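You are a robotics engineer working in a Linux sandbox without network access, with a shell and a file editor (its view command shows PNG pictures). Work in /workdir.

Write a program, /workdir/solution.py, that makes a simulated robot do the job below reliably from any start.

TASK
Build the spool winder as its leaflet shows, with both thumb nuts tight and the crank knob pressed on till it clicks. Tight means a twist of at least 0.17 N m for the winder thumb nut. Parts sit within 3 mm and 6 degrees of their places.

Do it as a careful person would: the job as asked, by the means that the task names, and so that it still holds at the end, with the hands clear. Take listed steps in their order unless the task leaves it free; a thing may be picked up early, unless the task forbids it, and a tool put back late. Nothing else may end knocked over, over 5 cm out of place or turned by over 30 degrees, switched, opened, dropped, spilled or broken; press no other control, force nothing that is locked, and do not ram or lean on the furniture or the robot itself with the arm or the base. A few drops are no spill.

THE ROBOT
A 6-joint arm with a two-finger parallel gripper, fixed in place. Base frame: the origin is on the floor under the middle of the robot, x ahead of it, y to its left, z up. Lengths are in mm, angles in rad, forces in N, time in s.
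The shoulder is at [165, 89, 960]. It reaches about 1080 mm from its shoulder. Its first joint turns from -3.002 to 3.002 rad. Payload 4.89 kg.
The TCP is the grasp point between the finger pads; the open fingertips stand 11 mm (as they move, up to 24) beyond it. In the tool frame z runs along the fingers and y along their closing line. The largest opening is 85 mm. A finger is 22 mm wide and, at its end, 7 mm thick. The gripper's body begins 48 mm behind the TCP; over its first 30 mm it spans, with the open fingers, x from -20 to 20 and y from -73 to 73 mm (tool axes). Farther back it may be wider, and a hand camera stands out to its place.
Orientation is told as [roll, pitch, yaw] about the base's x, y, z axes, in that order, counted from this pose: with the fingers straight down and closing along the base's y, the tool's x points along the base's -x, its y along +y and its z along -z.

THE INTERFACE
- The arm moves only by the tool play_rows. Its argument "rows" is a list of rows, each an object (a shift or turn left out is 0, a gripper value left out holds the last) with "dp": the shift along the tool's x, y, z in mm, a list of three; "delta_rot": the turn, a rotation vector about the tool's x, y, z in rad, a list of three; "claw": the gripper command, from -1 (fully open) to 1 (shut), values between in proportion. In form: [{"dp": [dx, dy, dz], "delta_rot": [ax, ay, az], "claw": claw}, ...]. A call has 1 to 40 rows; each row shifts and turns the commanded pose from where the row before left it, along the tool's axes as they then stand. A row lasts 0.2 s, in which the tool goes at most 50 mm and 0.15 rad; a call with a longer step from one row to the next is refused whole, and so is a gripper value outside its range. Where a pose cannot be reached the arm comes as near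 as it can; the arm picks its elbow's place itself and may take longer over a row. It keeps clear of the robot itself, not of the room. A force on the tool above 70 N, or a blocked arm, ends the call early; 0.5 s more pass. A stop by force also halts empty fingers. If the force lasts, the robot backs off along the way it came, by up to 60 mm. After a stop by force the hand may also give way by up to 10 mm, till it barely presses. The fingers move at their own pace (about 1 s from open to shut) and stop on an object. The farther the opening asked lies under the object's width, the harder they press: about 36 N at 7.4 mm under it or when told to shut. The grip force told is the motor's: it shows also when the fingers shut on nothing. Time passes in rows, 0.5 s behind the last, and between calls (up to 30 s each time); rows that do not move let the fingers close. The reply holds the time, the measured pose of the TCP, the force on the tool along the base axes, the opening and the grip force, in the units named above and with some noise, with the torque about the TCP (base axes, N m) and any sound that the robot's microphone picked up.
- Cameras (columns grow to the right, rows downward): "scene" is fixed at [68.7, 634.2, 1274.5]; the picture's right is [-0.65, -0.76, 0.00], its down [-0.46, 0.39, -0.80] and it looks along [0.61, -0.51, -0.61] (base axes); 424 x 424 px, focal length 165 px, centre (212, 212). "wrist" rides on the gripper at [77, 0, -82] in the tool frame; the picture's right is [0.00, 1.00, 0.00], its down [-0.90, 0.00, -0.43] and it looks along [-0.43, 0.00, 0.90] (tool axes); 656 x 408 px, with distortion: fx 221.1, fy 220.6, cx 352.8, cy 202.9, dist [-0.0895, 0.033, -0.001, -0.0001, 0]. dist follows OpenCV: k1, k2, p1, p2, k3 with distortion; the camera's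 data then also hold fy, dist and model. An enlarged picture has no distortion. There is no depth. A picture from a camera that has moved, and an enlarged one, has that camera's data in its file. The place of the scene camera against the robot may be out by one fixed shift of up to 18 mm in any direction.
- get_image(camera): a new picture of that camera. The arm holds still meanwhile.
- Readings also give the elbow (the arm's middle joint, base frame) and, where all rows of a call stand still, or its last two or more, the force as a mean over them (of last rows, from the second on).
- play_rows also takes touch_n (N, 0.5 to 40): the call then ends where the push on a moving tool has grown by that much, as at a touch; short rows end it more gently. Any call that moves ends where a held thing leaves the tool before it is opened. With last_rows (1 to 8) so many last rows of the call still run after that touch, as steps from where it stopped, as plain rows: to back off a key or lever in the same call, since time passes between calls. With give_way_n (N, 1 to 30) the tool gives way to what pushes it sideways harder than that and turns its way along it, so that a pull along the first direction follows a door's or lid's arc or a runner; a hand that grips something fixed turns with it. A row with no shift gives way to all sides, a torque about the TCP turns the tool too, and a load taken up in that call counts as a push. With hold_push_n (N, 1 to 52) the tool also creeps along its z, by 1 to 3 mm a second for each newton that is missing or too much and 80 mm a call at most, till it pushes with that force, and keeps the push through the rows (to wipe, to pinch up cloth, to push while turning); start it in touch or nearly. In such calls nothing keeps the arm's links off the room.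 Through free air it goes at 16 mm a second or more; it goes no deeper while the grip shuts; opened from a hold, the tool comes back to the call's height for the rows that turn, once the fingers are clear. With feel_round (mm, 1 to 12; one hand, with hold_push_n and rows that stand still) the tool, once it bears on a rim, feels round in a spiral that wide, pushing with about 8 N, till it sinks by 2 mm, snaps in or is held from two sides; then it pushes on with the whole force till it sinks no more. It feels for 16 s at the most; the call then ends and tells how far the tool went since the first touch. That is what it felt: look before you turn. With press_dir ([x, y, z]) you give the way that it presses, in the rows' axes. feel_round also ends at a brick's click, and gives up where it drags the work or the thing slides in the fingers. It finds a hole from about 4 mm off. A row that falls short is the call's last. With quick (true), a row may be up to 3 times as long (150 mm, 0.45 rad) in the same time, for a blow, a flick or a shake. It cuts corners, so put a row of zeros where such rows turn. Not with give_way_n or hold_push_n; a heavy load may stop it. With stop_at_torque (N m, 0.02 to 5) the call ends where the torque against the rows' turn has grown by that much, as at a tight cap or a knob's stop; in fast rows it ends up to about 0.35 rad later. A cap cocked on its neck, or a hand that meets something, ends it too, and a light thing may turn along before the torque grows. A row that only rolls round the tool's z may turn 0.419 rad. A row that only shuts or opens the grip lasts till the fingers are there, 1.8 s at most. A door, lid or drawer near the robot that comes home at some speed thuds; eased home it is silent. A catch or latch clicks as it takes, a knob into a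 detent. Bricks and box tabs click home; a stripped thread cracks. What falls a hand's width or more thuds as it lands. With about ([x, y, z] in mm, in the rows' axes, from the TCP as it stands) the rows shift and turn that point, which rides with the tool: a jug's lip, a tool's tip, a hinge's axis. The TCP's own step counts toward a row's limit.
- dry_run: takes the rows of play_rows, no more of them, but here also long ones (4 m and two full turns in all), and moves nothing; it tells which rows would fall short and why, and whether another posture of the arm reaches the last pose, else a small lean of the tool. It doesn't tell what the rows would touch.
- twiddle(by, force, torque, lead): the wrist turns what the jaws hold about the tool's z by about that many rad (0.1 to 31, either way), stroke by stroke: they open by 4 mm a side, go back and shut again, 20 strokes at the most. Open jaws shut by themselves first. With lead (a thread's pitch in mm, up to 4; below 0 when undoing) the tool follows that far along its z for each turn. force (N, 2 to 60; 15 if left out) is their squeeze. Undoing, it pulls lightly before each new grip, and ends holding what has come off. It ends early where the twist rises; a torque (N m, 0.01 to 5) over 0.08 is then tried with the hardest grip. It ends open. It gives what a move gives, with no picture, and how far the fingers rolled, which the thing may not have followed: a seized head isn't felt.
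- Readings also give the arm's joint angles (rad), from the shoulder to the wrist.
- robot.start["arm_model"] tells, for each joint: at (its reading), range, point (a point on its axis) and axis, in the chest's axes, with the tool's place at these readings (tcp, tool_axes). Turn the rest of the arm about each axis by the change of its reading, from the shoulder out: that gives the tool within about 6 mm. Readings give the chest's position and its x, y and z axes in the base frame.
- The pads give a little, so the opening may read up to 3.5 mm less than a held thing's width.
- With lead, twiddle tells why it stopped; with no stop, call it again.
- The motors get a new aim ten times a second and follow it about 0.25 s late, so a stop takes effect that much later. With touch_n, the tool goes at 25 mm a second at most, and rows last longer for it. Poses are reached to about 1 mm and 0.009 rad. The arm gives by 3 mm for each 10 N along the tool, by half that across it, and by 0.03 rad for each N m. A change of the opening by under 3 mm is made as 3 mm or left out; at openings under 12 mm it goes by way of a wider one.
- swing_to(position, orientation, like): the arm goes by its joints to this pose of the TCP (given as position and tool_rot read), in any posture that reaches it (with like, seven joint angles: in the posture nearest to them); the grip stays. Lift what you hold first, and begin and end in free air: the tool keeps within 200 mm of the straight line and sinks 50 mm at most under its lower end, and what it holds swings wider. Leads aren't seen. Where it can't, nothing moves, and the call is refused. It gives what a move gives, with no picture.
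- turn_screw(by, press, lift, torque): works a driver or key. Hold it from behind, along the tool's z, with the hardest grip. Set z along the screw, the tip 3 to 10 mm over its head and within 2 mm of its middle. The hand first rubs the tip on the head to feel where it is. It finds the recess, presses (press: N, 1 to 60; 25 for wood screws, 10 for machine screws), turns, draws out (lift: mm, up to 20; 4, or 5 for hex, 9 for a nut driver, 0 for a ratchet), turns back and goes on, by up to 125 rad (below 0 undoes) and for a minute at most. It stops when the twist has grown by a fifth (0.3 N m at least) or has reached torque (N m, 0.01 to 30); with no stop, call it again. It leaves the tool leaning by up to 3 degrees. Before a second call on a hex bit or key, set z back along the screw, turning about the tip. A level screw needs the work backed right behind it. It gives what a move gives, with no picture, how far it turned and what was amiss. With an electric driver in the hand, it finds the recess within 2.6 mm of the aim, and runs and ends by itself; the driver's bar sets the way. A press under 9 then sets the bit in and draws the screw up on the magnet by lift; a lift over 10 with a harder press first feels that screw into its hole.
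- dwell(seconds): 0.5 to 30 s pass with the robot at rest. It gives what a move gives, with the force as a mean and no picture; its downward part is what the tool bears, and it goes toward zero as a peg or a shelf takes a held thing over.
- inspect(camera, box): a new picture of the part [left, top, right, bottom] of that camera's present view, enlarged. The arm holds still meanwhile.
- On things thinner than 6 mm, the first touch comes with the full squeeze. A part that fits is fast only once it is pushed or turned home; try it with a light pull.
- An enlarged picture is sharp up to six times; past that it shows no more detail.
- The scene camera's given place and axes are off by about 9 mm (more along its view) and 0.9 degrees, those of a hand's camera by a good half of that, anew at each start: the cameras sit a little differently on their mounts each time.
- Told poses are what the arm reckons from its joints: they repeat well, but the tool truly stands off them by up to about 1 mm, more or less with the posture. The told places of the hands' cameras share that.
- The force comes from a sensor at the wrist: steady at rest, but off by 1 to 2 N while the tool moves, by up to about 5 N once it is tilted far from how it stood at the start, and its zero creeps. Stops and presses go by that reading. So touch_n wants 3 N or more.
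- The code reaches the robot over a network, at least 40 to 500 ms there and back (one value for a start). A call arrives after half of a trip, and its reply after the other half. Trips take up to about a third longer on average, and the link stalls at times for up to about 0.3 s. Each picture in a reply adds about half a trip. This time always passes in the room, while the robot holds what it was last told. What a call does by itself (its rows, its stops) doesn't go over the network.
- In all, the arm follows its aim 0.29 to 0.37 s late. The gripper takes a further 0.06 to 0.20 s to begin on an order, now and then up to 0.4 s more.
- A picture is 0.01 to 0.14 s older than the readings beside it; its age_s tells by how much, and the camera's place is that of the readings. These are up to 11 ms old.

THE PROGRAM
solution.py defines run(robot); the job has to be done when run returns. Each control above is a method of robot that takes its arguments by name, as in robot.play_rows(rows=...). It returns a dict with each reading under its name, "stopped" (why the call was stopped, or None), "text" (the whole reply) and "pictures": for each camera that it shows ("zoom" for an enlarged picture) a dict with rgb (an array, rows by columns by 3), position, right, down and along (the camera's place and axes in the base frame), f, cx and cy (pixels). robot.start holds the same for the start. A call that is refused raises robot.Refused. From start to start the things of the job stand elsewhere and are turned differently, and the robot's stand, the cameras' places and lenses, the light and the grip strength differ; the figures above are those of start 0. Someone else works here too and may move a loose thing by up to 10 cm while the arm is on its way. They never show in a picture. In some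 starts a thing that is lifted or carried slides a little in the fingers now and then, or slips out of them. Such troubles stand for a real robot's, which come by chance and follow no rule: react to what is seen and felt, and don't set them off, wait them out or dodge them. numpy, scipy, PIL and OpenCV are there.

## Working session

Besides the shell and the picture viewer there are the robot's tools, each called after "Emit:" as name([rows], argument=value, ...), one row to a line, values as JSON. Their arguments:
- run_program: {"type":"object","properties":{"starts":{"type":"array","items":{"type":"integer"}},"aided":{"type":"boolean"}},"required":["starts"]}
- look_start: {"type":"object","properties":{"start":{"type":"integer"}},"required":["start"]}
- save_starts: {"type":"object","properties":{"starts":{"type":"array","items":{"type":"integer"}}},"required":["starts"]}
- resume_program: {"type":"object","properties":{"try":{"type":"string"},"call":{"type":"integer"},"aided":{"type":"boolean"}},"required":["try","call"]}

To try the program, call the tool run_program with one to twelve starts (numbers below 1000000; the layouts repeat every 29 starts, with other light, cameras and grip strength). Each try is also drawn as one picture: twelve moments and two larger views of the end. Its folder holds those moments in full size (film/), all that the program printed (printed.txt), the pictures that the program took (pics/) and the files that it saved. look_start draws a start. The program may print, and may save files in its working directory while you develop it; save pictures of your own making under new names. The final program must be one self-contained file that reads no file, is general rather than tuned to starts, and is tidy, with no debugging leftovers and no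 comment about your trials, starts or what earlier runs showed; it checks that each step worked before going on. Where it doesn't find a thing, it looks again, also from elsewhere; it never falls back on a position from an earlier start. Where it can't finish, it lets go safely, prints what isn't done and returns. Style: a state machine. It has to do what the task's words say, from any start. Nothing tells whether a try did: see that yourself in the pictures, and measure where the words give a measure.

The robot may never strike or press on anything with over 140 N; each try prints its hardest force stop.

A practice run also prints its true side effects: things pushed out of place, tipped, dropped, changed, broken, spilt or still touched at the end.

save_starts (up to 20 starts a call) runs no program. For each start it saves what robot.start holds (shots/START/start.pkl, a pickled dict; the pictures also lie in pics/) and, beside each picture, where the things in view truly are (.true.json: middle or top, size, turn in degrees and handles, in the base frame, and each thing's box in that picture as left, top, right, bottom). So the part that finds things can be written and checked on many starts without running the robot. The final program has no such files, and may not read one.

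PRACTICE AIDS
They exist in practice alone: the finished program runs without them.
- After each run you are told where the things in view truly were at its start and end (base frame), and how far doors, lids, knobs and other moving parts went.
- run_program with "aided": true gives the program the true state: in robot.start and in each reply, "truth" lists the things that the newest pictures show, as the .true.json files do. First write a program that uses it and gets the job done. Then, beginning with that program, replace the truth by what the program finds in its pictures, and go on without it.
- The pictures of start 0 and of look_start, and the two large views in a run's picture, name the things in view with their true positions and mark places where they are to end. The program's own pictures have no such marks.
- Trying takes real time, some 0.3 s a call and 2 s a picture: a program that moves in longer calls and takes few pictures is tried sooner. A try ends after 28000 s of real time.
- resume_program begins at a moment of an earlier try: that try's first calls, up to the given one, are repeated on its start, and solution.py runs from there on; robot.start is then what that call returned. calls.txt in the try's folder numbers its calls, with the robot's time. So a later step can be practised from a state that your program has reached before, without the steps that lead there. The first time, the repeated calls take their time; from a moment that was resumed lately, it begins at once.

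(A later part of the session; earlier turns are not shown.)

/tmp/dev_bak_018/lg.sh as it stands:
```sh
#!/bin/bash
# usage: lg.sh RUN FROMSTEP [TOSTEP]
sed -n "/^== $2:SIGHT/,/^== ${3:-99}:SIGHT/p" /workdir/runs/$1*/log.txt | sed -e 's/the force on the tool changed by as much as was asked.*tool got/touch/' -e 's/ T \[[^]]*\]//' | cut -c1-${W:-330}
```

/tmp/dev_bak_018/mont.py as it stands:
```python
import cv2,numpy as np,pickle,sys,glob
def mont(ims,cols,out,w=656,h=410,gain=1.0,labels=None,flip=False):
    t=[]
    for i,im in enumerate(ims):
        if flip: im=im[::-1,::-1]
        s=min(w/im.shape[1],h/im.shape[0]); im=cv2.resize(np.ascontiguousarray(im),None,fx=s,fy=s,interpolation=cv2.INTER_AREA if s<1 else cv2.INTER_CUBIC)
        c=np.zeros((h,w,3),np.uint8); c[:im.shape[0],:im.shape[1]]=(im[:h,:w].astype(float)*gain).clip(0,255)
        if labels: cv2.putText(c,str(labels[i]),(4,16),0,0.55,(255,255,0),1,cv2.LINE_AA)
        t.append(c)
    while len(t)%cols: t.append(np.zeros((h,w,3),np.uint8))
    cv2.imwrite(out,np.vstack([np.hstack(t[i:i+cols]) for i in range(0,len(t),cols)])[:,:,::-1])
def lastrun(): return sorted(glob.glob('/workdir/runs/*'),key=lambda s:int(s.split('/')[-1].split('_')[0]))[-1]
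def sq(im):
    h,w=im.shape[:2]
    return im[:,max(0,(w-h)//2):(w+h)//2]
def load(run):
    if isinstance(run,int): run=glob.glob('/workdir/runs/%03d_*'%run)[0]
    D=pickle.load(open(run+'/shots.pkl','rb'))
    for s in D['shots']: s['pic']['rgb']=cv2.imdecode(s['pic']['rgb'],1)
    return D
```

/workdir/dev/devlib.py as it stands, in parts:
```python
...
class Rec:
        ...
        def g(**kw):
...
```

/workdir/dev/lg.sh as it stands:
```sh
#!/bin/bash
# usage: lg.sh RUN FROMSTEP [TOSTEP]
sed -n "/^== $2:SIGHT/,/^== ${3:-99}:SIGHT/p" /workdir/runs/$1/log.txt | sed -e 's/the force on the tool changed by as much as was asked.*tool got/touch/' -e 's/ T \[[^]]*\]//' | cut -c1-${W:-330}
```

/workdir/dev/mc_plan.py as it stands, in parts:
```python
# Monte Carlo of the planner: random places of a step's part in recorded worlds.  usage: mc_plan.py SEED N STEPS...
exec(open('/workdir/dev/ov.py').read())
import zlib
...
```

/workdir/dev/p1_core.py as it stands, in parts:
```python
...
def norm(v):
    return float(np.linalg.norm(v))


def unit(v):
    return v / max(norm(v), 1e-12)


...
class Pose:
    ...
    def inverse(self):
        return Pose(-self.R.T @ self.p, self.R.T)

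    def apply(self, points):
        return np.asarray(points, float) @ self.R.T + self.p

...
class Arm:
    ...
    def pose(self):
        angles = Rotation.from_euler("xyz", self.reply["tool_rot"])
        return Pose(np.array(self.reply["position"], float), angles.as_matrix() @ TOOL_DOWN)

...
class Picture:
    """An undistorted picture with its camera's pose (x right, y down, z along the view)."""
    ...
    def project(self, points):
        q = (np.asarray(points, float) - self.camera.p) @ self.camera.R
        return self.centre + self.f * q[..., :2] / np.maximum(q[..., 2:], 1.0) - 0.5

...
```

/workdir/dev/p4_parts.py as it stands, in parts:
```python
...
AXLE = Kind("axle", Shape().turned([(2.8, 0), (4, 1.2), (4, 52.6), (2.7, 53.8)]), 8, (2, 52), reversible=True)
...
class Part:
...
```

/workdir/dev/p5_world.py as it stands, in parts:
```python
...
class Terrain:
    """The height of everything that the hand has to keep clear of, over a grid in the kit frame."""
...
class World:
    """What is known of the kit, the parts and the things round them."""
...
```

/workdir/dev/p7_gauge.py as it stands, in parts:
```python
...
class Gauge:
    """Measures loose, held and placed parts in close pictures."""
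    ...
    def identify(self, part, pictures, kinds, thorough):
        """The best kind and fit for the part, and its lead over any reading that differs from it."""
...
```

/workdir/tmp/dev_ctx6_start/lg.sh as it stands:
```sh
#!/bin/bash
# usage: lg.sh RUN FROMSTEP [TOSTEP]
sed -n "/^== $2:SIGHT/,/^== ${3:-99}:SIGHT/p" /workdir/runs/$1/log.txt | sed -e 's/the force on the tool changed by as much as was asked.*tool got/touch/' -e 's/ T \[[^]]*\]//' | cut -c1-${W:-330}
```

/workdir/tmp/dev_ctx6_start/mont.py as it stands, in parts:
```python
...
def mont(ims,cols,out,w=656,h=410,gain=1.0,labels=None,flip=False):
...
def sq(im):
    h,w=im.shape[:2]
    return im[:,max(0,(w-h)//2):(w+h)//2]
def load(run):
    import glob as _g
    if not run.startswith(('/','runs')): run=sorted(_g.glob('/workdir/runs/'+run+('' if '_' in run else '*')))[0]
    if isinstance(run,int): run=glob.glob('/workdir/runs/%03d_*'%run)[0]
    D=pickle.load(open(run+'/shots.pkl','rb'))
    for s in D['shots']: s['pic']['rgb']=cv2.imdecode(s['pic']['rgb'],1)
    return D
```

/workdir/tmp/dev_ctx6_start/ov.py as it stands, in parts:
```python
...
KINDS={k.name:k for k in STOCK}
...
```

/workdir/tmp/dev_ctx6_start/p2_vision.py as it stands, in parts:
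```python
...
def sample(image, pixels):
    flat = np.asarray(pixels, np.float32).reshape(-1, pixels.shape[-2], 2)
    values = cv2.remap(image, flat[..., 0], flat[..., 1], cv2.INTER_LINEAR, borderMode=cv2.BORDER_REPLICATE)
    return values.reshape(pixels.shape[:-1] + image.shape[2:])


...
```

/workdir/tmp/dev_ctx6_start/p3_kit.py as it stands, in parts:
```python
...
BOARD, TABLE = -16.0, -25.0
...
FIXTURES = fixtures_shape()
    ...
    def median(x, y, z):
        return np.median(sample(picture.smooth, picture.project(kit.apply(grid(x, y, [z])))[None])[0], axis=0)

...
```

```bash
cd /workdir; cat > /tmp/b.py <<'E'
exec(open('/workdir/dev/ov.py').read())
import sys,pickle
cases=pickle.load(open('/tmp/axle_cases.pkl','rb'))
half=int(sys.argv[1]); res=[]; seen=[]; cache={}
class P: pass
def shine(pose,pic):
    c=pose.apply(AXLE.centre); side=unit(np.cross(pose.axis,pic.camera.p-c))
    pts=c+np.linspace(-22,22,23)[:,None,None]*pose.axis+np.linspace(-3,3,13)[None,:,None]*side
    px=pic.project(pts); v=np.log(sample(pic.smooth,px).mean(-1)+10)
    return np.median(np.ptp(v,axis=1)), np.median(v.max(1))
runs=sorted({c[0] for c in cases})
for run,i,calls,dist in cases:
    if runs.index(run)%2!=half: continue
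    if run not in cache: cache={run:load(run)}
    D=cache[run]; kit=Pose(*D['kit']); m=Pose(*D['m']); S=D['states']
    sh=[s for s in D['shots'] if s['call'] in calls]
    pics=[Picture(s['pic'],m,D['gains'],s['op']) for s in sh]
    w=World(None,kit); w.cloths=np.full(Terrain.SIZE,TABLE,np.float32); w.parts=[Part(KINDS[n],Pose(p,R),pl) for n,p,R,pl in S[i][2]]
    part=min((p for p in w.parts if p.kind is AXLE and not p.placed),key=lambda a:sum(norm(p.project(a.centre)-p.size/2) for p in pics[:2]))
    if any(r==run and norm(c-part.centre)<6 for r,c in seen): continue
    seen.append((run,part.centre))
    part.fallen=True
    pl=P(); pl.world=w; pl.eye=pl.arm=None; g=Gauge(pl)
    kind,fit,lead=g.identify(part,pics,[AXLE],True)
    tr=[np.array(t['centre'],float) for s in sh for t in (s['truth'] or []) if 'axle' in t['name']]
    d=min(norm(c-fit.pose.apply(AXLE.centre)) for c in tr)
    line=kit.inverse().apply(fit.pose.apply(AXLE.points))
    depth=max((-(line@n.T-o).max(1)).max() for n,o,_,_ in FIXTURES.solids)
    print('REAL' if d<4 else 'PHAN',run,S[i][0],len(pics),'d %.0f q %.2f sh %.2f tilt %.0f sunk %.1f'%(d,fit.quality,fit.share,np.degrees(fit.pose.tilt),depth),' '.join('%.2f'%shine(fit.pose,p)[0] for p in pics),kit.inverse().apply(fit.pose.apply(AXLE.centre)).round(),flush=True)
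    res.append((run,calls,d,fit.pose.p,fit.pose.R,fit.quality))
pickle.dump(res,open('/tmp/axle_fits%d.pkl'%half,'wb'))
E
export OMP_NUM_THREADS=1; (python3 /tmp/b.py 0 > /tmp/b0.txt 2>&1 & python3 /tmp/b.py 1 > /tmp/b1.txt 2>&1; wait); sort /tmp/b0.txt /tmp/b1.txt
```

```text
PHAN 025_start12 3:LOCATE 2 d 18 q 0.24 sh 0.57 tilt 92 sunk 1.7 0.03 0.23 [32. 12.  3.]
PHAN 025_start12 3:LOCATE 2 d 304 q 0.23 sh 1.00 tilt 88 sunk -82.5 0.17 0.15 [494. 199. -22.]
PHAN 025_start12 3:LOCATE 2 d 37 q 0.26 sh 1.00 tilt 15 sunk -22.3 0.05 0.02 [-83. -13.  49.]
PHAN 025_start12 3:LOCATE 3 d 174 q 0.34 sh 0.78 tilt 93 sunk 2.8 0.07 0.08 0.07 [374. 136. -16.]
PHAN 025_start12 3:LOCATE 4 d 220 q 0.31 sh 1.00 tilt 64 sunk -165.4 0.38 0.58 0.48 0.36 [140. 316. -23.]
PHAN 025_start12 3:LOCATE 4 d 230 q 0.35 sh 1.00 tilt 17 sunk -180.1 0.05 0.09 0.01 0.08 [155. 330. -21.]
PHAN 025_start16 2:LOCATE 2 d 78 q 0.23 sh 0.88 tilt 32 sunk 4.4 0.27 0.03 [306.  31.   4.]
PHAN 025_start16 3:LOCATE 2 d 140 q 0.29 sh 0.85 tilt 58 sunk -3.7 0.49 0.15 [-187.   83.    4.]
PHAN 025_start16 3:LOCATE 2 d 16 q 0.28 sh 0.60 tilt 92 sunk 0.7 0.03 0.07 [48. -7.  4.]
PHAN 025_start16 3:LOCATE 2 d 237 q 0.47 sh 0.45 tilt 90 sunk 2.8 0.06 0.11 [333. 118. -10.]
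PHAN 025_start16 3:LOCATE 2 d 448 q 0.24 sh 1.00 tilt 87 sunk -95.4 0.12 0.37 [521. 215. -22.]
PHAN 025_start16 3:LOCATE 2 d 50 q 0.31 sh 1.00 tilt 93 sunk 1.4 0.03 0.03 [ 85. -17.   4.]
PHAN 025_start16 3:LOCATE 3 d 154 q 0.25 sh 0.86 tilt 46 sunk -10.0 0.09 0.17 0.09 [-163. -128.   15.]
PHAN 025_start16 3:LOCATE 3 d 259 q 0.31 sh 0.21 tilt 89 sunk 4.4 0.13 0.66 0.13 [338. 155. -20.]
PHAN 025_start17 2:LOCATE 4 d 60 q 0.32 sh 0.33 tilt 76 sunk 7.9 0.03 0.03 0.02 0.02 [ 38. -16.  -6.]
PHAN 025_start3 2:LOCATE 4 d 37 q 0.26 sh 0.98 tilt 2 sunk -25.1 0.04 0.02 0.05 0.57 [-18.   1.  52.]
PHAN 025_start7 3:LOCATE 2 d 19 q 0.27 sh 0.68 tilt 91 sunk 1.2 0.03 0.19 [30. 13.  3.]
PHAN 025_start7 3:LOCATE 2 d 232 q 0.22 sh 0.89 tilt 90 sunk -2.9 0.16 0.38 [401. 146. -21.]
PHAN 025_start7 3:LOCATE 2 d 238 q 0.27 sh 0.89 tilt 15 sunk 1.9 0.10 0.03 [ 337. -120.    9.]
PHAN 025_start7 3:LOCATE 2 d 359 q 0.26 sh 1.00 tilt 60 sunk -137.1 0.07 0.06 [470. 281.  -6.]
PHAN 025_start7 3:LOCATE 3 d 118 q 0.25 sh 0.93 tilt 14 sunk -9.5 0.35 0.24 0.18 [120. -85.  20.]
PHAN 026_start1 1:LOCATE 4 d 28 q 0.31 sh 0.78 tilt 77 sunk -15.9 0.11 0.07 0.65 0.31 [265. 109.  24.]
PHAN 026_start1 2:LOCATE 4 d 49 q 0.34 sh 0.55 tilt 90 sunk -0.1 0.06 0.42 0.07 0.07 [291. 121. -11.]
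PHAN 026_start10 0:LOCATE 2 d 44 q 0.51 sh 0.54 tilt 83 sunk 5.1 0.21 0.28 [215.  93. -13.]
PHAN 026_start10 0:LOCATE 2 d 44 q 0.55 sh 0.54 tilt 90 sunk 4.9 0.02 0.29 [216.  94. -14.]
PHAN 026_start10 0:LOCATE 2 d 80 q 0.46 sh 0.48 tilt 84 sunk 4.6 0.21 0.03 [217.  93. -12.]
PHAN 026_start12 0:LOCATE 2 d 41 q 0.48 sh 0.57 tilt 90 sunk 4.7 0.26 0.03 [217.  91. -10.]
PHAN 026_start12 0:LOCATE 2 d 42 q 0.48 sh 0.65 tilt 90 sunk 4.2 0.23 0.03 [216.  91.  -9.]
PHAN 026_start12 1:LOCATE 2 d 47 q 0.66 sh 0.38 tilt 90 sunk 4.8 0.03 0.25 [295.  93. -13.]
PHAN 026_start16 1:LOCATE 2 d 46 q 0.36 sh 0.57 tilt 88 sunk 2.5 0.06 0.44 [252. 119.  -8.]
PHAN 026_start16 1:LOCATE 2 d 66 q 0.41 sh 0.78 tilt 91 sunk 4.3 0.10 0.08 [240. 135. -16.]
PHAN 026_start16 2:LOCATE 2 d 41 q 0.52 sh 0.45 tilt 90 sunk 4.9 0.06 0.11 [365.  94. -14.]
PHAN 026_start16 2:LOCATE 2 d 90 q 0.46 sh 0.70 tilt 90 sunk 2.0 0.06 0.54 [215. 119.  -9.]
PHAN 026_start16 2:LOCATE 2 d 90 q 0.47 sh 0.69 tilt 90 sunk 1.8 0.05 0.57 [216. 119.  -8.]
PHAN 026_start16 2:LOCATE 2 d 91 q 0.48 sh 0.69 tilt 90 sunk 1.9 0.05 0.60 [216. 119.  -8.]
PHAN 026_start17 2:LOCATE 4 d 64 q 0.28 sh 0.50 tilt 59 sunk 4.1 0.03 0.02 0.03 0.02 [ 42. -15.  -6.]
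PHAN 026_start17 3:LOCATE 2 d 23 q 0.46 sh 0.25 tilt 91 sunk 5.3 0.26 0.59 [308.  92. -11.]
PHAN 026_start17 3:LOCATE 2 d 42 q 0.45 sh 0.60 tilt 89 sunk 4.4 0.15 0.13 [325.  86. -17.]
PHAN 026_start17 3:LOCATE 2 d 60 q 0.59 sh 0.38 tilt 90 sunk 4.7 0.24 0.36 [346.  94. -15.]
PHAN 026_start17 3:LOCATE 4 d 44 q 0.54 sh 0.32 tilt 90 sunk 5.2 0.14 0.37 0.21 0.07 [330.  93. -14.]
PHAN 026_start19 0:LOCATE 2 d 41 q 0.46 sh 0.49 tilt 84 sunk 4.5 0.18 0.04 [217.  92. -12.]
PHAN 026_start19 0:LOCATE 2 d 41 q 0.49 sh 0.50 tilt 85 sunk 4.2 0.25 0.04 [217.  92. -12.]
PHAN 026_start3 1:LOCATE 4 d 48 q 0.33 sh 0.44 tilt 90 sunk 0.0 0.04 0.37 0.37 0.05 [253. 121. -11.]
PHAN 026_start3 2:LOCATE 4 d 48 q 0.34 sh 0.43 tilt 90 sunk 0.3 0.05 0.36 0.06 0.05 [295. 121. -11.]
PHAN 026_start7 2:LOCATE 2 d 62 q 0.58 sh 0.38 tilt 90 sunk 4.8 0.37 0.04 [277.  91. -10.]
PHAN 026_start7 2:LOCATE 4 d 75 q 0.30 sh 0.91 tilt 89 sunk 1.8 0.15 0.19 0.14 0.19 [266.  83. -14.]
REAL 024_start10 0:LOCATE 2 d 1 q 0.64 sh 1.00 tilt 90 sunk -0.4 0.15 0.52 [186. 132. -12.]
REAL 024_start10 0:LOCATE 2 d 1 q 0.66 sh 1.00 tilt 90 sunk 0.9 0.49 0.87 [-180.    5.  -13.]
REAL 025_start1 1:LOCATE 2 d 1 q 0.72 sh 0.75 tilt 0 sunk -0.0 0.44 0.31 [134.  76.  11.]
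REAL 025_start1 2:LOCATE 2 d 1 q 0.64 sh 1.00 tilt 0 sunk 0.0 0.17 0.29 [184.  73.  11.]
REAL 025_start10 0:LOCATE 2 d 1 q 0.66 sh 0.92 tilt 0 sunk 0.4 0.38 0.45 [87. 77. 10.]
REAL 025_start10 2:LOCATE 2 d 2 q 0.59 sh 1.00 tilt 0 sunk 0.1 0.17 0.86 [220.  84.  11.]
REAL 025_start12 1:LOCATE 2 d 1 q 0.64 sh 1.00 tilt 0 sunk 0.4 0.19 0.74 [184.  83.  10.]
REAL 025_start12 3:LOCATE 2 d 1 q 0.60 sh 0.74 tilt 10 sunk 1.7 0.24 0.33 [205. 108.  10.]
REAL 025_start16 2:LOCATE 2 d 1 q 0.53 sh 1.00 tilt 89 sunk 0.6 0.24 0.92 [137. 118. -12.]
REAL 025_start16 2:LOCATE 2 d 1 q 0.64 sh 0.80 tilt 0 sunk 5.3 0.07 0.10 [39. -0. 15.]
REAL 025_start16 3:LOCATE 4 d 2 q 0.40 sh 0.90 tilt 90 sunk -0.4 0.24 0.72 1.02 0.71 [116.  24.   4.]
REAL 025_start17 2:LOCATE 2 d 2 q 0.66 sh 1.00 tilt 0 sunk 0.2 0.05 0.08 [89. 32. 27.]
REAL 025_start17 3:LOCATE 2 d 2 q 0.58 sh 1.00 tilt 0 sunk -0.1 0.70 0.58 [323. 103.  25.]
REAL 025_start19 0:LOCATE 2 d 2 q 0.67 sh 1.00 tilt 0 sunk 0.6 0.08 0.19 [16. 49. 26.]
REAL 025_start19 1:LOCATE 2 d 0 q 0.61 sh 1.00 tilt 90 sunk -0.3 0.53 0.38 [85. 58.  4.]
REAL 025_start19 2:LOCATE 2 d 2 q 0.64 sh 1.00 tilt 0 sunk 0.4 0.36 0.35 [171.  67.  10.]
REAL 025_start3 1:LOCATE 2 d 1 q 0.66 sh 1.00 tilt 0 sunk 0.2 0.22 0.22 [176.  89.  11.]
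REAL 025_start3 2:LOCATE 2 d 1 q 0.57 sh 1.00 tilt 90 sunk 0.2 0.24 0.38 [193.  34. -12.]
REAL 025_start3 3:LOCATE 2 d 1 q 0.58 sh 1.00 tilt 0 sunk 0.2 0.69 0.61 [321. 101.  25.]
REAL 025_start7 2:LOCATE 4 d 1 q 0.48 sh 0.89 tilt 90 sunk -0.1 0.72 0.63 1.09 0.32 [185.  61. -12.]
REAL 025_start7 2:LOCATE 4 d 1 q 0.56 sh 1.00 tilt 90 sunk -0.0 0.58 0.55 1.05 0.97 [185.  61. -12.]
REAL 025_start7 3:LOCATE 4 d 1 q 0.45 sh 0.90 tilt 90 sunk -0.2 0.69 0.71 1.14 0.35 [185.  61. -12.]
REAL 026_start1 1:LOCATE 2 d 2 q 0.62 sh 1.00 tilt 90 sunk 0.1 0.40 1.03 [168. 134. -12.]
REAL 026_start1 2:LOCATE 2 d 1 q 0.71 sh 1.00 tilt 0 sunk 0.1 0.12 0.53 [193.  76.  11.]
REAL 026_start12 0:LOCATE 2 d 1 q 0.54 sh 1.00 tilt 89 sunk 1.0 0.52 0.57 [177. -36. -13.]
REAL 026_start16 1:LOCATE 2 d 2 q 0.52 sh 1.00 tilt 91 sunk 0.7 0.53 0.54 [176. -34. -12.]
REAL 026_start17 2:LOCATE 2 d 2 q 0.68 sh 1.00 tilt 0 sunk 0.0 0.05 0.12 [91. 30. 27.]
REAL 026_start3 1:LOCATE 2 d 1 q 0.67 sh 1.00 tilt 0 sunk -0.2 0.41 0.34 [160.  85.  11.]
REAL 026_start3 2:LOCATE 2 d 1 q 0.68 sh 1.00 tilt 0 sunk 0.3 0.15 0.43 [190.  76.  10.]
REAL 026_start3 3:LOCATE 2 d 1 q 0.61 sh 1.00 tilt 0 sunk 0.1 0.64 0.59 [319. 102.  25.]
REAL 026_start7 2:LOCATE 2 d 1 q 0.63 sh 1.00 tilt 0 sunk 0.1 0.33 0.29 [148.  57.  27.]
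```

```bash
cd /workdir; W=150 dev/lg.sh 026_start7 17 | head -70; W=150 dev/lg.sh 026_start1 15 | head -30; cat dev/p9_hand.py
```

```text
== 17:SIGHT guide post call 922 clock 2261.0 real 1758
sight q 0.66 [ 0.06 -0.26 -0.04] spin -0
locate guide post 2 False q 0.58 lead 0.12 tilt 90
plan guide post cost 1.91 slant 40 lean 50 40  open 28.0 28.0 drop 0.0 
last look q 0.40 share 1.00 [ 0.24 -0.84 -0.38]
   grip F [ 0.3 -0.1  1.8] op 15.8 t 2296.6 
DROP 17 guide post [ -3.  57. 143.]
Setback in FIT: the arm stopped on its way: dropped
== 17:RECOVER guide post call 944 clock 2306.4 real 1781
locate guide post 2 True q 0.11 lead 0.02 tilt 46
No guide post is seen where one was taken to be.
== 17:SEARCH guide post call 950 clock 2317.0 real 1789
== 17:SEARCH guide post call 963 clock 2341.2 real 1801
== 17:SEARCH guide post call 994 clock 2391.1 real 1826
== 17:SURVEY guide post call 994 clock 2391.1 real 1826
adopt guide post 0.16 [-129.  270.   58.] tilt 90
survey 20
locate guide post 2 True q 0.25 lead 0.13 tilt 93
locate guide post 3 True q 0.31 lead 0.20 tilt 93
locate guide post 4 True q 0.30 lead 0.20 tilt 93
plan guide post cost 3.35 slant 150 lean 57 60  open 22.0 28.0 drop 0.0 park
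last look q 0.34 share 1.00 [0.22 0.06 0.02]
   grip F [-0.4 -0.6 -1.2] op 15.8 t 2501.0 
in hand q 0.21 share 0.92 [-9.48  0.29  5.01] [-0.2 -0.2  0. ]
aim [ 0.36 -0.63  5.76]
   lower gap -1.1 F [-0.6  0.2 -0.9] op 15.8 t 2517.6 stopped in row 7: touch
locate guide post 2 False q 0.41 lead 0.00 tilt 87
locate guide post 2 True q 0.41 lead 0.00 tilt 89
locate guide post 3 False q 0.36 lead 0.06 tilt 90
locate guide post 3 True q 0.37 lead 0.07 tilt 90
plan guide post cost 1.92 slant 40 lean 50 40  open 28.0 28.0 drop 0.0 
last look q 0.42 share 0.92 [-0.22  0.83 -0.03]
   grip F [0.4 1.2 2.3] op 15.5 t 2557.2 
in hand q 0.43 share 0.86 [-0.19  0.67  0.02] [-0.7 -0.2 -0. ]
aim [-0.31  0.4  14.42]
   lower gap 6.2 F [-0.3  0.1  1. ] op 15.5 t 2570.7 stopped in row 9: touch
   lower gap 6.0 F [-0.2  0.   1.2] op 15.5 t 2574.3 stopped in row 14: touch
on seat q 0.11 [-4.23 -6.66  2.31] tilt 2.0
on seat q 0.07 [ 1.97  0.92 15.02] tilt 0.5
Setback in CHECK: the guide post is not seen on its seat
== 17:RECOVER guide post call 1082 clock 2592.6 real 1942
locate guide post 2 False q 0.09 lead 0.03 tilt 1
locate guide post 2 True q 0.14 lead 0.04 tilt 91
No guide post is seen where one was taken to be.
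== 17:SEARCH guide post call 1086 clock 2600.7 real 1946
adopt guide post 0.18 [-46.  31.  53.] tilt 91
locate guide post 2 True q 0.34 lead 0.13 tilt 31
locate guide post 3 True q 0.25 lead 0.00 tilt 148
locate guide post 4 True q 0.25 lead 0.03 tilt 31
No guide post is seen where one was taken to be.
== 17:SEARCH guide post call 1108 clock 2654.5 real 1981
== 17:SEARCH guide post call 1139 clock 2708.4 real 2002
== 17:SURVEY guide post call 1139 clock 2708.4 real 2002
survey 19
== 17:SEARCH guide post call 1167 clock 2755.6 real 2022
== 17:SEARCH guide post call 1180 clock 2778.5 real 2032
== 17:SEARCH guide post call 1211 clock 2827.6 real 2052
== 17:SURVEY guide post call 1211 clock 2827.6 real 2052
survey 19
== 17:SEARCH guide post call 1240 clock 2875.0 real 2072
adopt guide post 0.16 [-45.  31.  53.] tilt 90
locate guide post 2 True q 0.42 lead 0.19 tilt 32
plan guide post cost 0.88 slant 20 lean 12 20  open 28.0 28.0 drop 0.0 
last look q 0.42 share 1.00 [-0.44 -0.18  0.05]
   grip F [1.4 0.1 1.1] op 15.8 t 2930.6 
in hand q 0.41 share 0.85 [-0.48  0.14 -0.03] [-0.4  0.6  0. ]
aim [ 0.58 -0.34 14.73]
   lower gap 8.9 F [0.3 0.2 0.7] op 15.8 t 2941.1 stopped in row 8: touch
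   lower gap 8.9 F [0.5 0.4 1.5] op 15.8 t 2943.5 stopped in row 8: touch
   lower gap 8.9 F [-0.4  0.4  1.3] op 15.8 t 2947.9 stopped in row 6: touch
== 15:SIGHT crank call 880 clock 2063.9 real 1552
sight q 0.61 [ 0.08  0.28 -0.05] spin 3
locate crank 2 False q 0.62 lead 0.39 tilt 1
plan crank cost 0.89 slant 0 lean 0 0  open 35.0 38.0 drop 0.0 
last look q 0.68 share 1.00 [-0.06 -0.03  0.17]
   grip F [-0.3 -0.2  1.1] op 25.5 t 2097.6 
DROP 15 crank [104.  40. 104.]
Setback in FIT: the arm stopped on its way: dropped
== 15:RECOVER crank call 902 clock 2105.4 real 1570
locate crank 2 True q 0.34 lead 0.16 tilt 16
locate crank 3 True q 0.23 lead 0.02 tilt 16
locate crank 4 True q 0.23 lead 0.07 tilt 16
No crank is seen where one was taken to be.
== 15:SEARCH crank call 914 clock 2143.9 real 1614
adopt crank 0.42 [174.  29.  -2.] tilt 1
locate crank 2 True q 0.57 lead 0.11 tilt 0
plan crank NONE
plan crank NONE
   push F [0.1 0.3 0.2] op 0.0 t 2217.9 
locate crank 2 True q 0.33 lead 0.16 tilt 1
locate crank 3 True q 0.34 lead 0.03 tilt 1
locate crank 4 True q 0.35 lead 0.04 tilt 1
plan crank cost 0.80 slant 0 lean 0 0  open 38.0 38.0 drop 0.0 
last look q 0.36 share 0.97 [-0.18  0.2  -0.03]
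Setback in PICK: the fingers met something 8 mm above the grip
== 15:RECOVER crank call 950 clock 2274.8 real 1712
locate crank 2 False q 0.41 lead 0.21 tilt 0
locate crank 2 True q 0.41 lead 0.17 tilt 0
plan crank cost 0.95 slant 0 lean 0 0  open 35.0 38.0 drop 0.0 
last look q 0.38 share 0.97 [-0.26  0.05  0.02]


# ----------------------------------------------------------------------------- handling the parts

GOOD_TWIST, LEAST_TWIST = 0.26, 0.22    # N m that a nut should bear, and has to; the task asks for 0.17


class Hand:
    """Picks a part up, carries it and fits it."""

    def __init__(self, gauge):
        self.gauge, self.pilot, self.arm, self.world = gauge, gauge.pilot, gauge.arm, gauge.world
        self.part = self.held = self.plan = self.goal = None

    @property
    def holding(self):
        return self.part is not None and -5.0 < self.arm.opening - self.plan.hold.width < 2.5

    @property
    def gap(self):
        """How far the held part stands above its goal."""
        return (self.arm.pose @ self.held).p[2] - self.goal.p[2]

    def check_grip(self):
        if not self.holding:
            raise Setback("the fingers read %.0f mm: they do not hold the %s" % (self.arm.opening, self.part.kind.name))

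    def pick(self, part, plan):
        arm, kind, tool = self.arm, part.kind, plan.pick.tool
        part.pose = tool @ plan.held
        terrain = self.world.terrain()
        rise = max(12.0 - terrain.hand_gap(tool, plan.pick.opening, terrain.ROOMY),
                   12.0 + part.pose.apply(kind.points)[:, 2].max() - tool.apply(hand_points(round(plan.pick.opening))[0])[:, 2].min())
        self.pilot.travel(tool.shifted(UP * rise), terrain, opening=plan.pick.opening)
        if not self.gauge.last_look(part):
            raise Setback("the %s is no longer where it was measured" % kind.name)
        tool = part.pose @ plan.held.inverse()
        arm.settle(tool.shifted(UP * rise))
        if arm.move(tool, step=4.0, touch_n=6.0, rest=1) and arm.pose.p[2] > tool.p[2] + 1.5:
            raise Setback("the fingers met something %.0f mm above the grip" % (arm.pose.p[2] - tool.p[2]))
        if kind.width < THIN and part.pose.tilt > 1.0:
            arm.move(tool.shifted(UP * -2.0), step=0.5, touch_n=3.0)
        self.part, self.plan, self.held = part, plan, plan.held
        arm.set_opening(0.0)
        SHOW(arm, "grip")
        self.check_grip()
        self.held = self.centred(arm.pose.inverse() @ part.pose)
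        self.pilot.go(arm.line(arm.aim, arm.aim.shifted(UP * 18.0), 6.0))
        self.check_grip()

    def centred(self, held):
        """The pose that the closing pads give the part: midway between them."""
        if self.plan.hold.by_ends:
            return held.shifted(vec(0.0, -held.apply(self.part.kind.centre)[1], 0.0))
        point = held.p + held.axis * ((self.plan.hold.grip - held.p) @ held.axis)
        held = held.turned(swing_between(held.axis, held.axis * vec(1, 0, 1)), point).shifted(vec(0.0, -point[1], 0.0))
        if self.part.kind is BRIDGE:
            held = held.spun(-wrap(np.arctan2(-held.R[1, 0], held.R[1, 1]), np.pi))
        return held

    def carry(self, height):
        """Brings the part to this height over its goal, allowing for what it has slid in the fingers."""
        kind = self.part.kind
        self.goal = self.plan.goal
        over = self.goal.shifted(UP * (height + 12.0))
        self.pilot.travel(over @ self.held.inverse(), self.world.terrain(self.part), load=self.held.apply(kind.points))
        self.check_grip()
        self.held = self.gauge.in_hand(kind, self.held, self.plan.hold.grip)
        self.aim(height)

    def aim(self, height):
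        self.arm.settle(self.goal.shifted(UP * height) @ self.held.inverse())
        self.check_grip()
        LOG("aim", (self.world.kit.R.T @ ((self.arm.pose @ self.held).p - self.goal.p)).round(2))

    def lower(self, gap, force, step=1.5):
        """Goes down till the part stands at this gap or bears with this force."""
        self.arm.move(self.arm.aim.shifted(UP * (gap - self.gap)), step=step, touch_n=force)
        SHOW(self.arm, "lower gap %.1f" % self.gap)
        self.check_grip()

    def bear_down(self, poses, force, **options):
        """Follows the poses while the held part is kept pressed down with this force."""
        self.arm.follow(poses, hold_push_n=force, press_dir=(self.arm.aim.R.T @ -UP).tolist(), **options)
        self.arm.aim = self.arm.pose
        SHOW(self.arm, "bear gap %.1f" % self.gap)
        self.check_grip()

    def twisted(self, angle, centre=None):
        """The way of the tool that turns the held part about the vertical through its foot or the centre."""
        centre = (self.arm.pose @ self.held).p if centre is None else centre
        count = int(np.ceil(abs(angle) / 0.06))
        return [self.arm.aim.turned(UP * angle * k / count, centre) for k in range(1, count + 1)]

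    def swing(self, angle, centre):
        """Turns the held, seated part, with the gears under it, about this centre."""
        self.arm.follow(self.twisted(angle, centre), rest=1, touch_n=15.0)
        SHOW(self.arm, "swing %.2f" % angle)

    def slide_home(self, travel):
        """Lowers the part over its peg or into its hole. Where it bears on the rim, it is tried
        at places round about, and at last slid round under a push.
        """
        end, over = self.plan.place.drop or -1.5, self.arm.aim
        self.lower(end, 6.0)
        if self.gap > travel - 3.0:
            self.lower(end, 12.0, step=1.0)
        for radius, angle in (*grid([1.4], SPINS[::4]), *grid([2.8], SPINS[::2])):
            if self.gap > travel - 3.0:
                self.pilot.go([self.arm.aim.shifted(UP * 3.5)])
                self.arm.settle(Pose(vec(*over.p[:2], self.arm.aim.p[2]) + radius * heading(angle), over.R))
                self.lower(end, 7.0)
        if self.gap > travel - 3.0:
            self.pilot.go([self.arm.aim.shifted(UP * 3.5), Pose(vec(*over.p[:2], self.arm.aim.p[2] + 2.0), over.R)])
            self.bear_down([self.arm.aim] * 4, 9.0, feel_round=7.0)
            if self.gap > travel - 3.0:
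                raise Setback("the %s does not find its way in" % self.part.kind.name)
            self.lower(end, 6.0)

    def fit_loose(self, travel):
        """A part that catches on a shoulder on its way down is moved in a small circle under a light push."""
        self.slide_home(travel)
        drop = self.plan.place.drop
        for radius in (0.0, 1.0, 1.5):
            if self.gap > drop + 1.5 and radius:
                middle = self.arm.aim
                self.bear_down([middle.shifted(radius * heading(k * np.pi / 6)) for k in range(13)] + [middle], 4.0)
            if self.gap > drop + 1.5:
                self.lower(drop - 4.0, 12.0, step=1.0)

    def fit_gear(self, travel):
        """Where the teeth meet those of its neighbour, the gear is lifted and turned a little."""
        self.slide_home(travel)
        for angle in (0.1, 0.1, -0.3, -0.1):
            if self.gap < 1.5:
                break
            self.pilot.go([self.arm.aim.shifted(UP * 3.0)])
            self.pilot.go(self.twisted(angle))
            self.goal = self.goal.spun(angle)
            self.lower(-1.5, 6.0)

    def fit_pin(self, travel):
        self.slide_home(travel)
        self.lower(-6.0, 14.0, step=0.7)

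    def fit_crank(self, travel):
        self.fit_loose(travel)
        angle = wrap(bearing(self.world.kit.R[:, 0]) - bearing(self.goal.R[:, 0]))
        if self.gap < 2.5 and abs(angle) > 0.05:
            self.swing(angle, self.goal.p)
            self.goal = self.goal.spun(angle)

    def fit_hub(self, travel):
        """The hub's square socket is hidden: it is turned under a light push till it begins to sink."""
        self.lower(-1.5, 5.0)
        way, top = np.sign(self.arm.kin.solve(self.arm.pose)[1]) or 1.0, self.gap
        for _ in range(18):
            if self.gap < top - 1.0 or self.gap < travel - 2.0:
                self.lower(-2.5, 12.0, step=1.0)
                if self.gap < travel - 8.0:
                    return
                top = self.gap
            self.bear_down(self.twisted(0.18 * way), 3.0)
        raise Setback("the hub does not sink onto its square")

    def fit_knob(self, travel):
        self.slide_home(travel)
        if not self.arm.clicks:
            self.lower(-12.0, 30.0, step=0.7)

    def fingers_to(self, tool, opening):
        """Brings the empty fingers down to a pose at a seated part."""
        self.pilot.travel(tool.shifted(UP * 25.0), self.world.terrain(), opening=opening)
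        if self.arm.move(tool, step=3.0, touch_n=6.0, rest=1) and self.arm.pose.p[2] > tool.p[2] + 1.5:
            raise Setback("the fingers met something on their way down")
        self.arm.settle(tool)

    def run_down(self, tool, height):
        """Screws the nut down from this height till it stops; the tool's pose is for the seated nut."""
        for _ in range(6):
            self.arm.settle(tool.shifted(UP * height))
            stopped = self.arm.twiddle(by=31.0, force=15.0, torque=0.25, lead=1.0)
            SHOW(self.arm, "twiddle from %.1f to %.1f" % (height, self.arm.pose.p[2] - tool.p[2]))
            height = max(height - 2.5, 0.0)
            if stopped:
                return
        raise Setback("the nut turns without coming tight")

    def tighten(self, tool):
        """Turns the nut on in small steps with the hardest grip. Returns the twist that it has borne twice."""
        arm, opening, twists = self.arm, self.arm.opening, [0.0, 0.0]
        for _ in range(4):
            arm.settle(tool.turned(UP * 0.45, tool.p))
            rest, steps = arm.twist, 0
            arm.set_opening(0.0)
            while steps < 18 and sorted(twists)[-2] < GOOD_TWIST:
                self.pilot.go([arm.aim.turned(-UP * 0.05, tool.p)])
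                twists, steps = twists + [arm.twist - rest], steps + 1
            arm.set_opening(opening)
            LOG("twists", np.round(twists[-steps:], 2).tolist(), "rest", rest)
            if sorted(twists)[-2] >= GOOD_TWIST:
                break
        return sorted(twists)[-2]

    def press(self, tool):
        """Pushes down on a part with the shut fingertips; the tool's pose is for the first touch."""
        self.fingers_to(tool.shifted(UP * 8.0), 0.0)
        self.arm.move(tool.shifted(UP * -18.0), step=0.7, touch_n=38.0)
        SHOW(self.arm, "press")

    def push(self, tool, shift):
        """Slides a part before the shut fingertips. Returns how far they went."""
        self.fingers_to(tool, 0.0)
        self.arm.move(tool.shifted(shift), step=5.0, touch_n=10.0)
        SHOW(self.arm, "push")
        length = (self.arm.pose.p - tool.p) @ unit(shift)
        self.withdraw(30.0)
        return length

    def wind(self, tool, angle, centre):
        """Takes the seated knob with the tool at this pose and turns the crank by it."""
        self.fingers_to(tool, KNOB.width + 12.0)
        self.arm.set_opening(0.0)
        self.swing(angle, centre)
        self.arm.set_opening(KNOB.width + 12.0)

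    def withdraw(self, height=15.0):
        self.pilot.go(self.arm.line(self.arm.aim, self.arm.aim.shifted(UP * height), 5.0))

    def set_down(self):
        self.lower(self.plan.place.drop or -4.0, 4.0)

    def put_back(self):
        """Returns the held part to where it was taken from."""
        self.goal, self.plan.place = self.part.pose, self.plan.pick
        self.pilot.travel(self.goal.shifted(UP * 50.0) @ self.held.inverse(), self.world.terrain(self.part),
                          load=self.held.apply(self.part.kind.points))
        self.set_down()
        self.release()
        self.withdraw()

    def let_go(self):
        self.part = None
        self.arm.set_opening(self.plan.pick.opening)
        self.withdraw()

    def release(self):
        part = self.part
        part.pose = (self.arm.pose @ self.held).shifted(-UP * min(self.gap, self.plan.place.drop))
        self.arm.set_opening(self.plan.place.opening)
        self.part = None
```

```bash
cd /workdir; cat > /tmp/a.py <<'E'
exec(open('/workdir/dev/ov.py').read())
D=load('026_start7'); m=Pose(*D['m']); kit=Pose(*D['kit'])
sh=[s for s in D['shots'] if s['tag'].startswith('17:') and s['tag'].split(':')[1] not in ('SEARCH','SURVEY')]
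print(len(sh))
for s in sh:
    t=[ (kit.inverse().apply(np.array(t['centre'],float)).round().tolist(),t['size']) for t in (s['truth'] or []) if 'post' in t['name']]
    print(s['call'],s['tag'],t)
sh=sh[2:26]
mont([sq((Picture(s['pic'],m,D['gains'],s['op']).rgb*1.15).clip(0,255).astype(np.uint8)) for s in sh],6,'/tmp/v.png',260,240,labels=['%d %s'%(s['call'],s['tag']) for s in sh])
E
OMP_NUM_THREADS=1 python3 /tmp/a.py
```

```text
47
925 17:SIGHT [([-191.0, 15.0, -8.0], [16.0, 16.0, 116.0])]
928 17:SIGHT [([-191.0, 15.0, -8.0], [16.0, 16.0, 116.0])]
931 17:LOCATE [([-191.0, 15.0, -8.0], [16.0, 16.0, 116.0])]
933 17:LOCATE [([-191.0, 15.0, -8.0], [16.0, 16.0, 116.0])]
936 17:PICK [([-191.0, 15.0, -8.0], [16.0, 16.0, 116.0])]
948 17:LOCATE [([-158.0, 286.0, -16.0], [16.0, 16.0, 116.0])]
950 17:LOCATE [([-158.0, 286.0, -16.0], [16.0, 16.0, 116.0])]
1028 17:LOCATE [([-158.0, 286.0, -16.0], [16.0, 16.0, 116.0])]
1031 17:LOCATE [([-158.0, 286.0, -16.0], [16.0, 16.0, 116.0])]
1034 17:LOCATE [([-158.0, 286.0, -16.0], [16.0, 16.0, 116.0])]
1037 17:LOCATE [([-158.0, 286.0, -16.0], [16.0, 16.0, 116.0])]
1040 17:PICK [([-158.0, 286.0, -16.0], [16.0, 16.0, 116.0])]
1047 17:SET_DOWN [([-192.0, -53.0, 10.0], [16.0, 16.0, 116.0])]
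1054 17:LOCATE [([-193.0, -54.0, -8.0], [16.0, 16.0, 116.0])]
1056 17:LOCATE [([-193.0, -54.0, -8.0], [16.0, 16.0, 116.0])]
1058 17:LOCATE [([-193.0, -54.0, -8.0], [16.0, 16.0, 116.0])]
1061 17:PICK [([-193.0, -54.0, -8.0], [16.0, 16.0, 116.0])]
1069 17:FIT [([-6.0, 58.0, 69.0], [16.0, 16.0, 116.0])]
1077 17:CHECK [([-26.0, 41.0, 39.0], [16.0, 16.0, 116.0])]
1080 17:CHECK [([-26.0, 41.0, 39.0], [16.0, 16.0, 116.0])]
1082 17:CHECK [([-26.0, 41.0, 39.0], [16.0, 16.0, 116.0])]
1084 17:LOCATE [([-26.0, 41.0, 39.0], [16.0, 16.0, 116.0])]
1086 17:LOCATE [([-26.0, 41.0, 39.0], [16.0, 16.0, 116.0])]
1102 17:LOCATE [([-26.0, 41.0, 39.0], [16.0, 16.0, 116.0])]
1104 17:LOCATE [([-26.0, 41.0, 39.0], [16.0, 16.0, 116.0])]
1106 17:LOCATE [([-26.0, 41.0, 39.0], [16.0, 16.0, 116.0])]
1108 17:LOCATE [([-26.0, 41.0, 39.0], [16.0, 16.0, 116.0])]
1255 17:LOCATE [([-26.0, 41.0, 39.0], [16.0, 16.0, 116.0])]
1257 17:LOCATE [([-26.0, 41.0, 39.0], [16.0, 16.0, 116.0])]
1260 17:PICK [([-26.0, 41.0, 39.0], [16.0, 16.0, 116.0])]
1270 17:FIT [([-5.0, 61.0, 65.0], [16.0, 16.0, 116.0])]
1353 17:CHECK [([-9.0, 64.0, 46.0], [16.0, 16.0, 116.0])]
1356 17:CHECK [([-9.0, 64.0, 46.0], [16.0, 16.0, 116.0])]
1358 17:CHECK [([-9.0, 64.0, 46.0], [16.0, 16.0, 116.0])]
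1361 17:LOCATE [([-9.0, 64.0, 46.0], [16.0, 16.0, 116.0])]
1363 17:LOCATE [([-9.0, 64.0, 46.0], [16.0, 16.0, 116.0])]
1366 17:PICK [([-9.0, 64.0, 46.0], [16.0, 16.0, 116.0])]
1374 17:SET_DOWN [([-190.0, 25.0, 10.0], [16.0, 16.0, 116.0])]
1381 17:LOCATE [([-190.0, 27.0, -8.0], [16.0, 16.0, 116.0])]
1383 17:LOCATE [([-190.0, 27.0, -8.0], [16.0, 16.0, 116.0])]
1386 17:PICK [([-190.0, 27.0, -8.0], [16.0, 16.0, 116.0])]
1393 17:FIT [([-11.0, 58.0, 73.0], [16.0, 16.0, 116.0])]
1464 17:CHECK [([-1.0, 156.0, -17.0], [16.0, 16.0, 116.0])]
1467 17:CHECK [([-1.0, 156.0, -17.0], [16.0, 16.0, 116.0])]
1469 17:CHECK [([-1.0, 156.0, -17.0], [16.0, 16.0, 116.0])]
1471 17:LOCATE [([-1.0, 156.0, -17.0], [16.0, 16.0, 116.0])]
1473 17:LOCATE [([-1.0, 156.0, -17.0], [16.0, 16.0, 116.0])]
```

View /tmp/v.png

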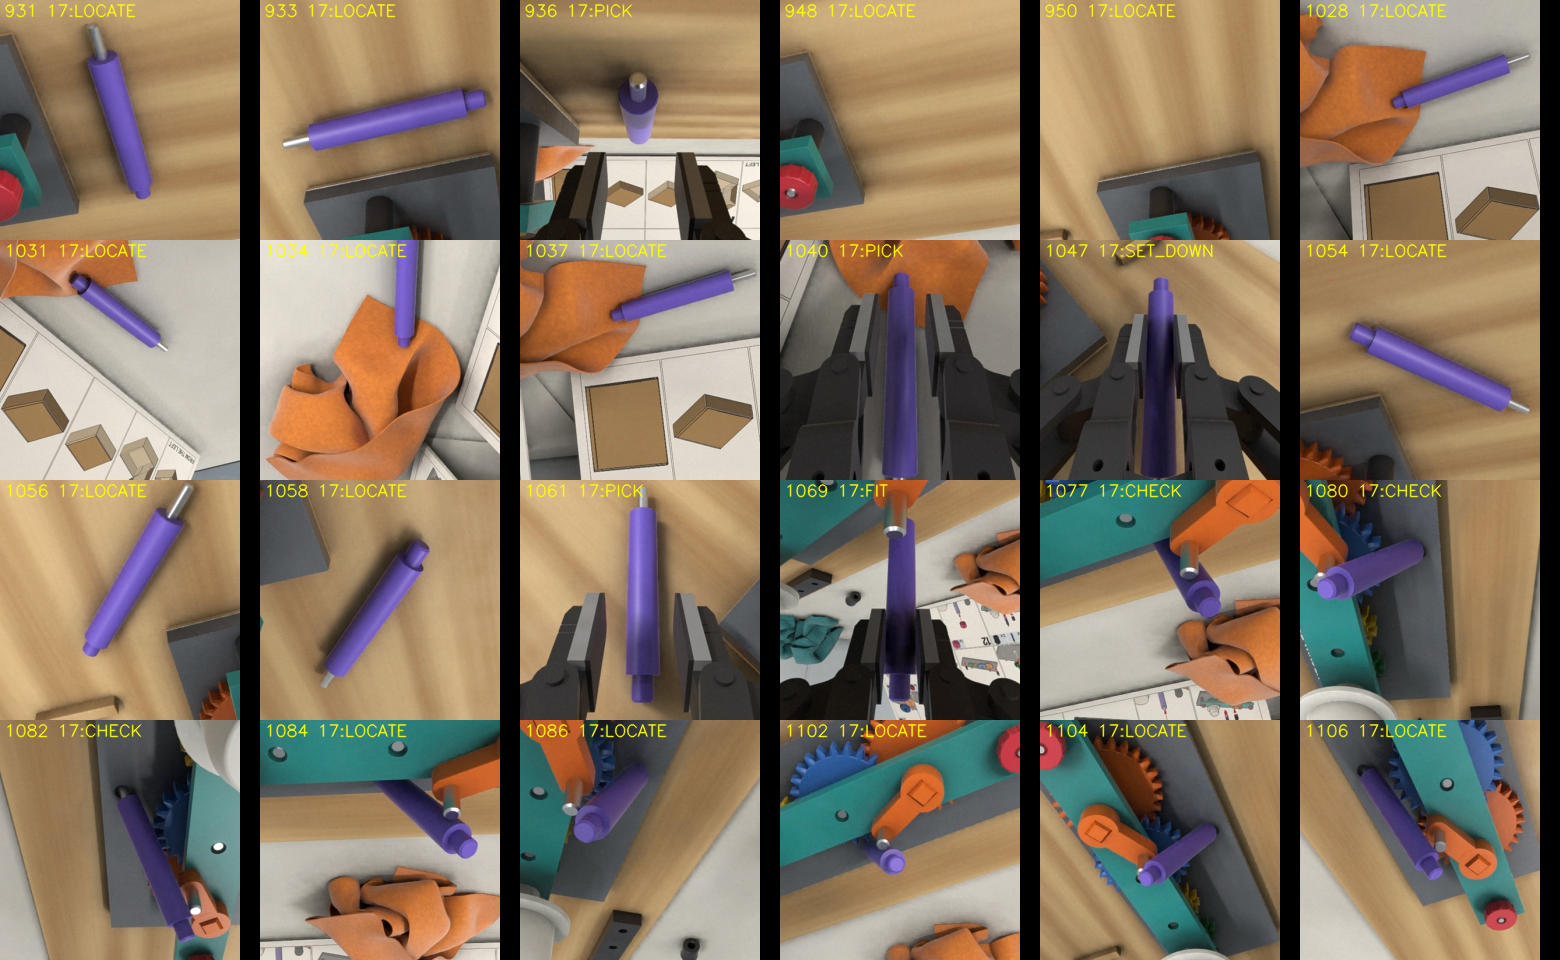

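```bash
cd /workdir; cat > /tmp/a.py <<'E'
exec(open('/workdir/dev/ov.py').read())
D=load('026_start1'); m=Pose(*D['m']); kit=Pose(*D['kit'])
sh=[s for s in D['shots'] if s['tag'].startswith('15:') and s['tag'].split(':')[1] not in ('SEARCH','SURVEY')]
sh=sh[9:21]
for s in sh:
    t=[ (kit.inverse().apply(np.array(t['centre'],float)).round().tolist(),t) for t in (s['truth'] or []) if t['name']=='winder crank']
print(t)
mont([sq((Picture(s['pic'],m,D['gains'],s['op']).rgb*1.15).clip(0,255).astype(np.uint8)) for s in sh],4,'/tmp/v.png',340,300,labels=['%d %s'%(s['call'],s['tag']) for s in sh])
E
OMP_NUM_THREADS=1 python3 /tmp/a.py
```

```text
[([194.0, -31.0, -2.0], {'name': 'winder crank', 'centre': [737.0, 48.0, 763.0], 'size': [58.0, 26.0, 28.0], 'yaw': 39.0, 'tilt': 0, 'foot_top_z': [749.0, 777.0]})]
```

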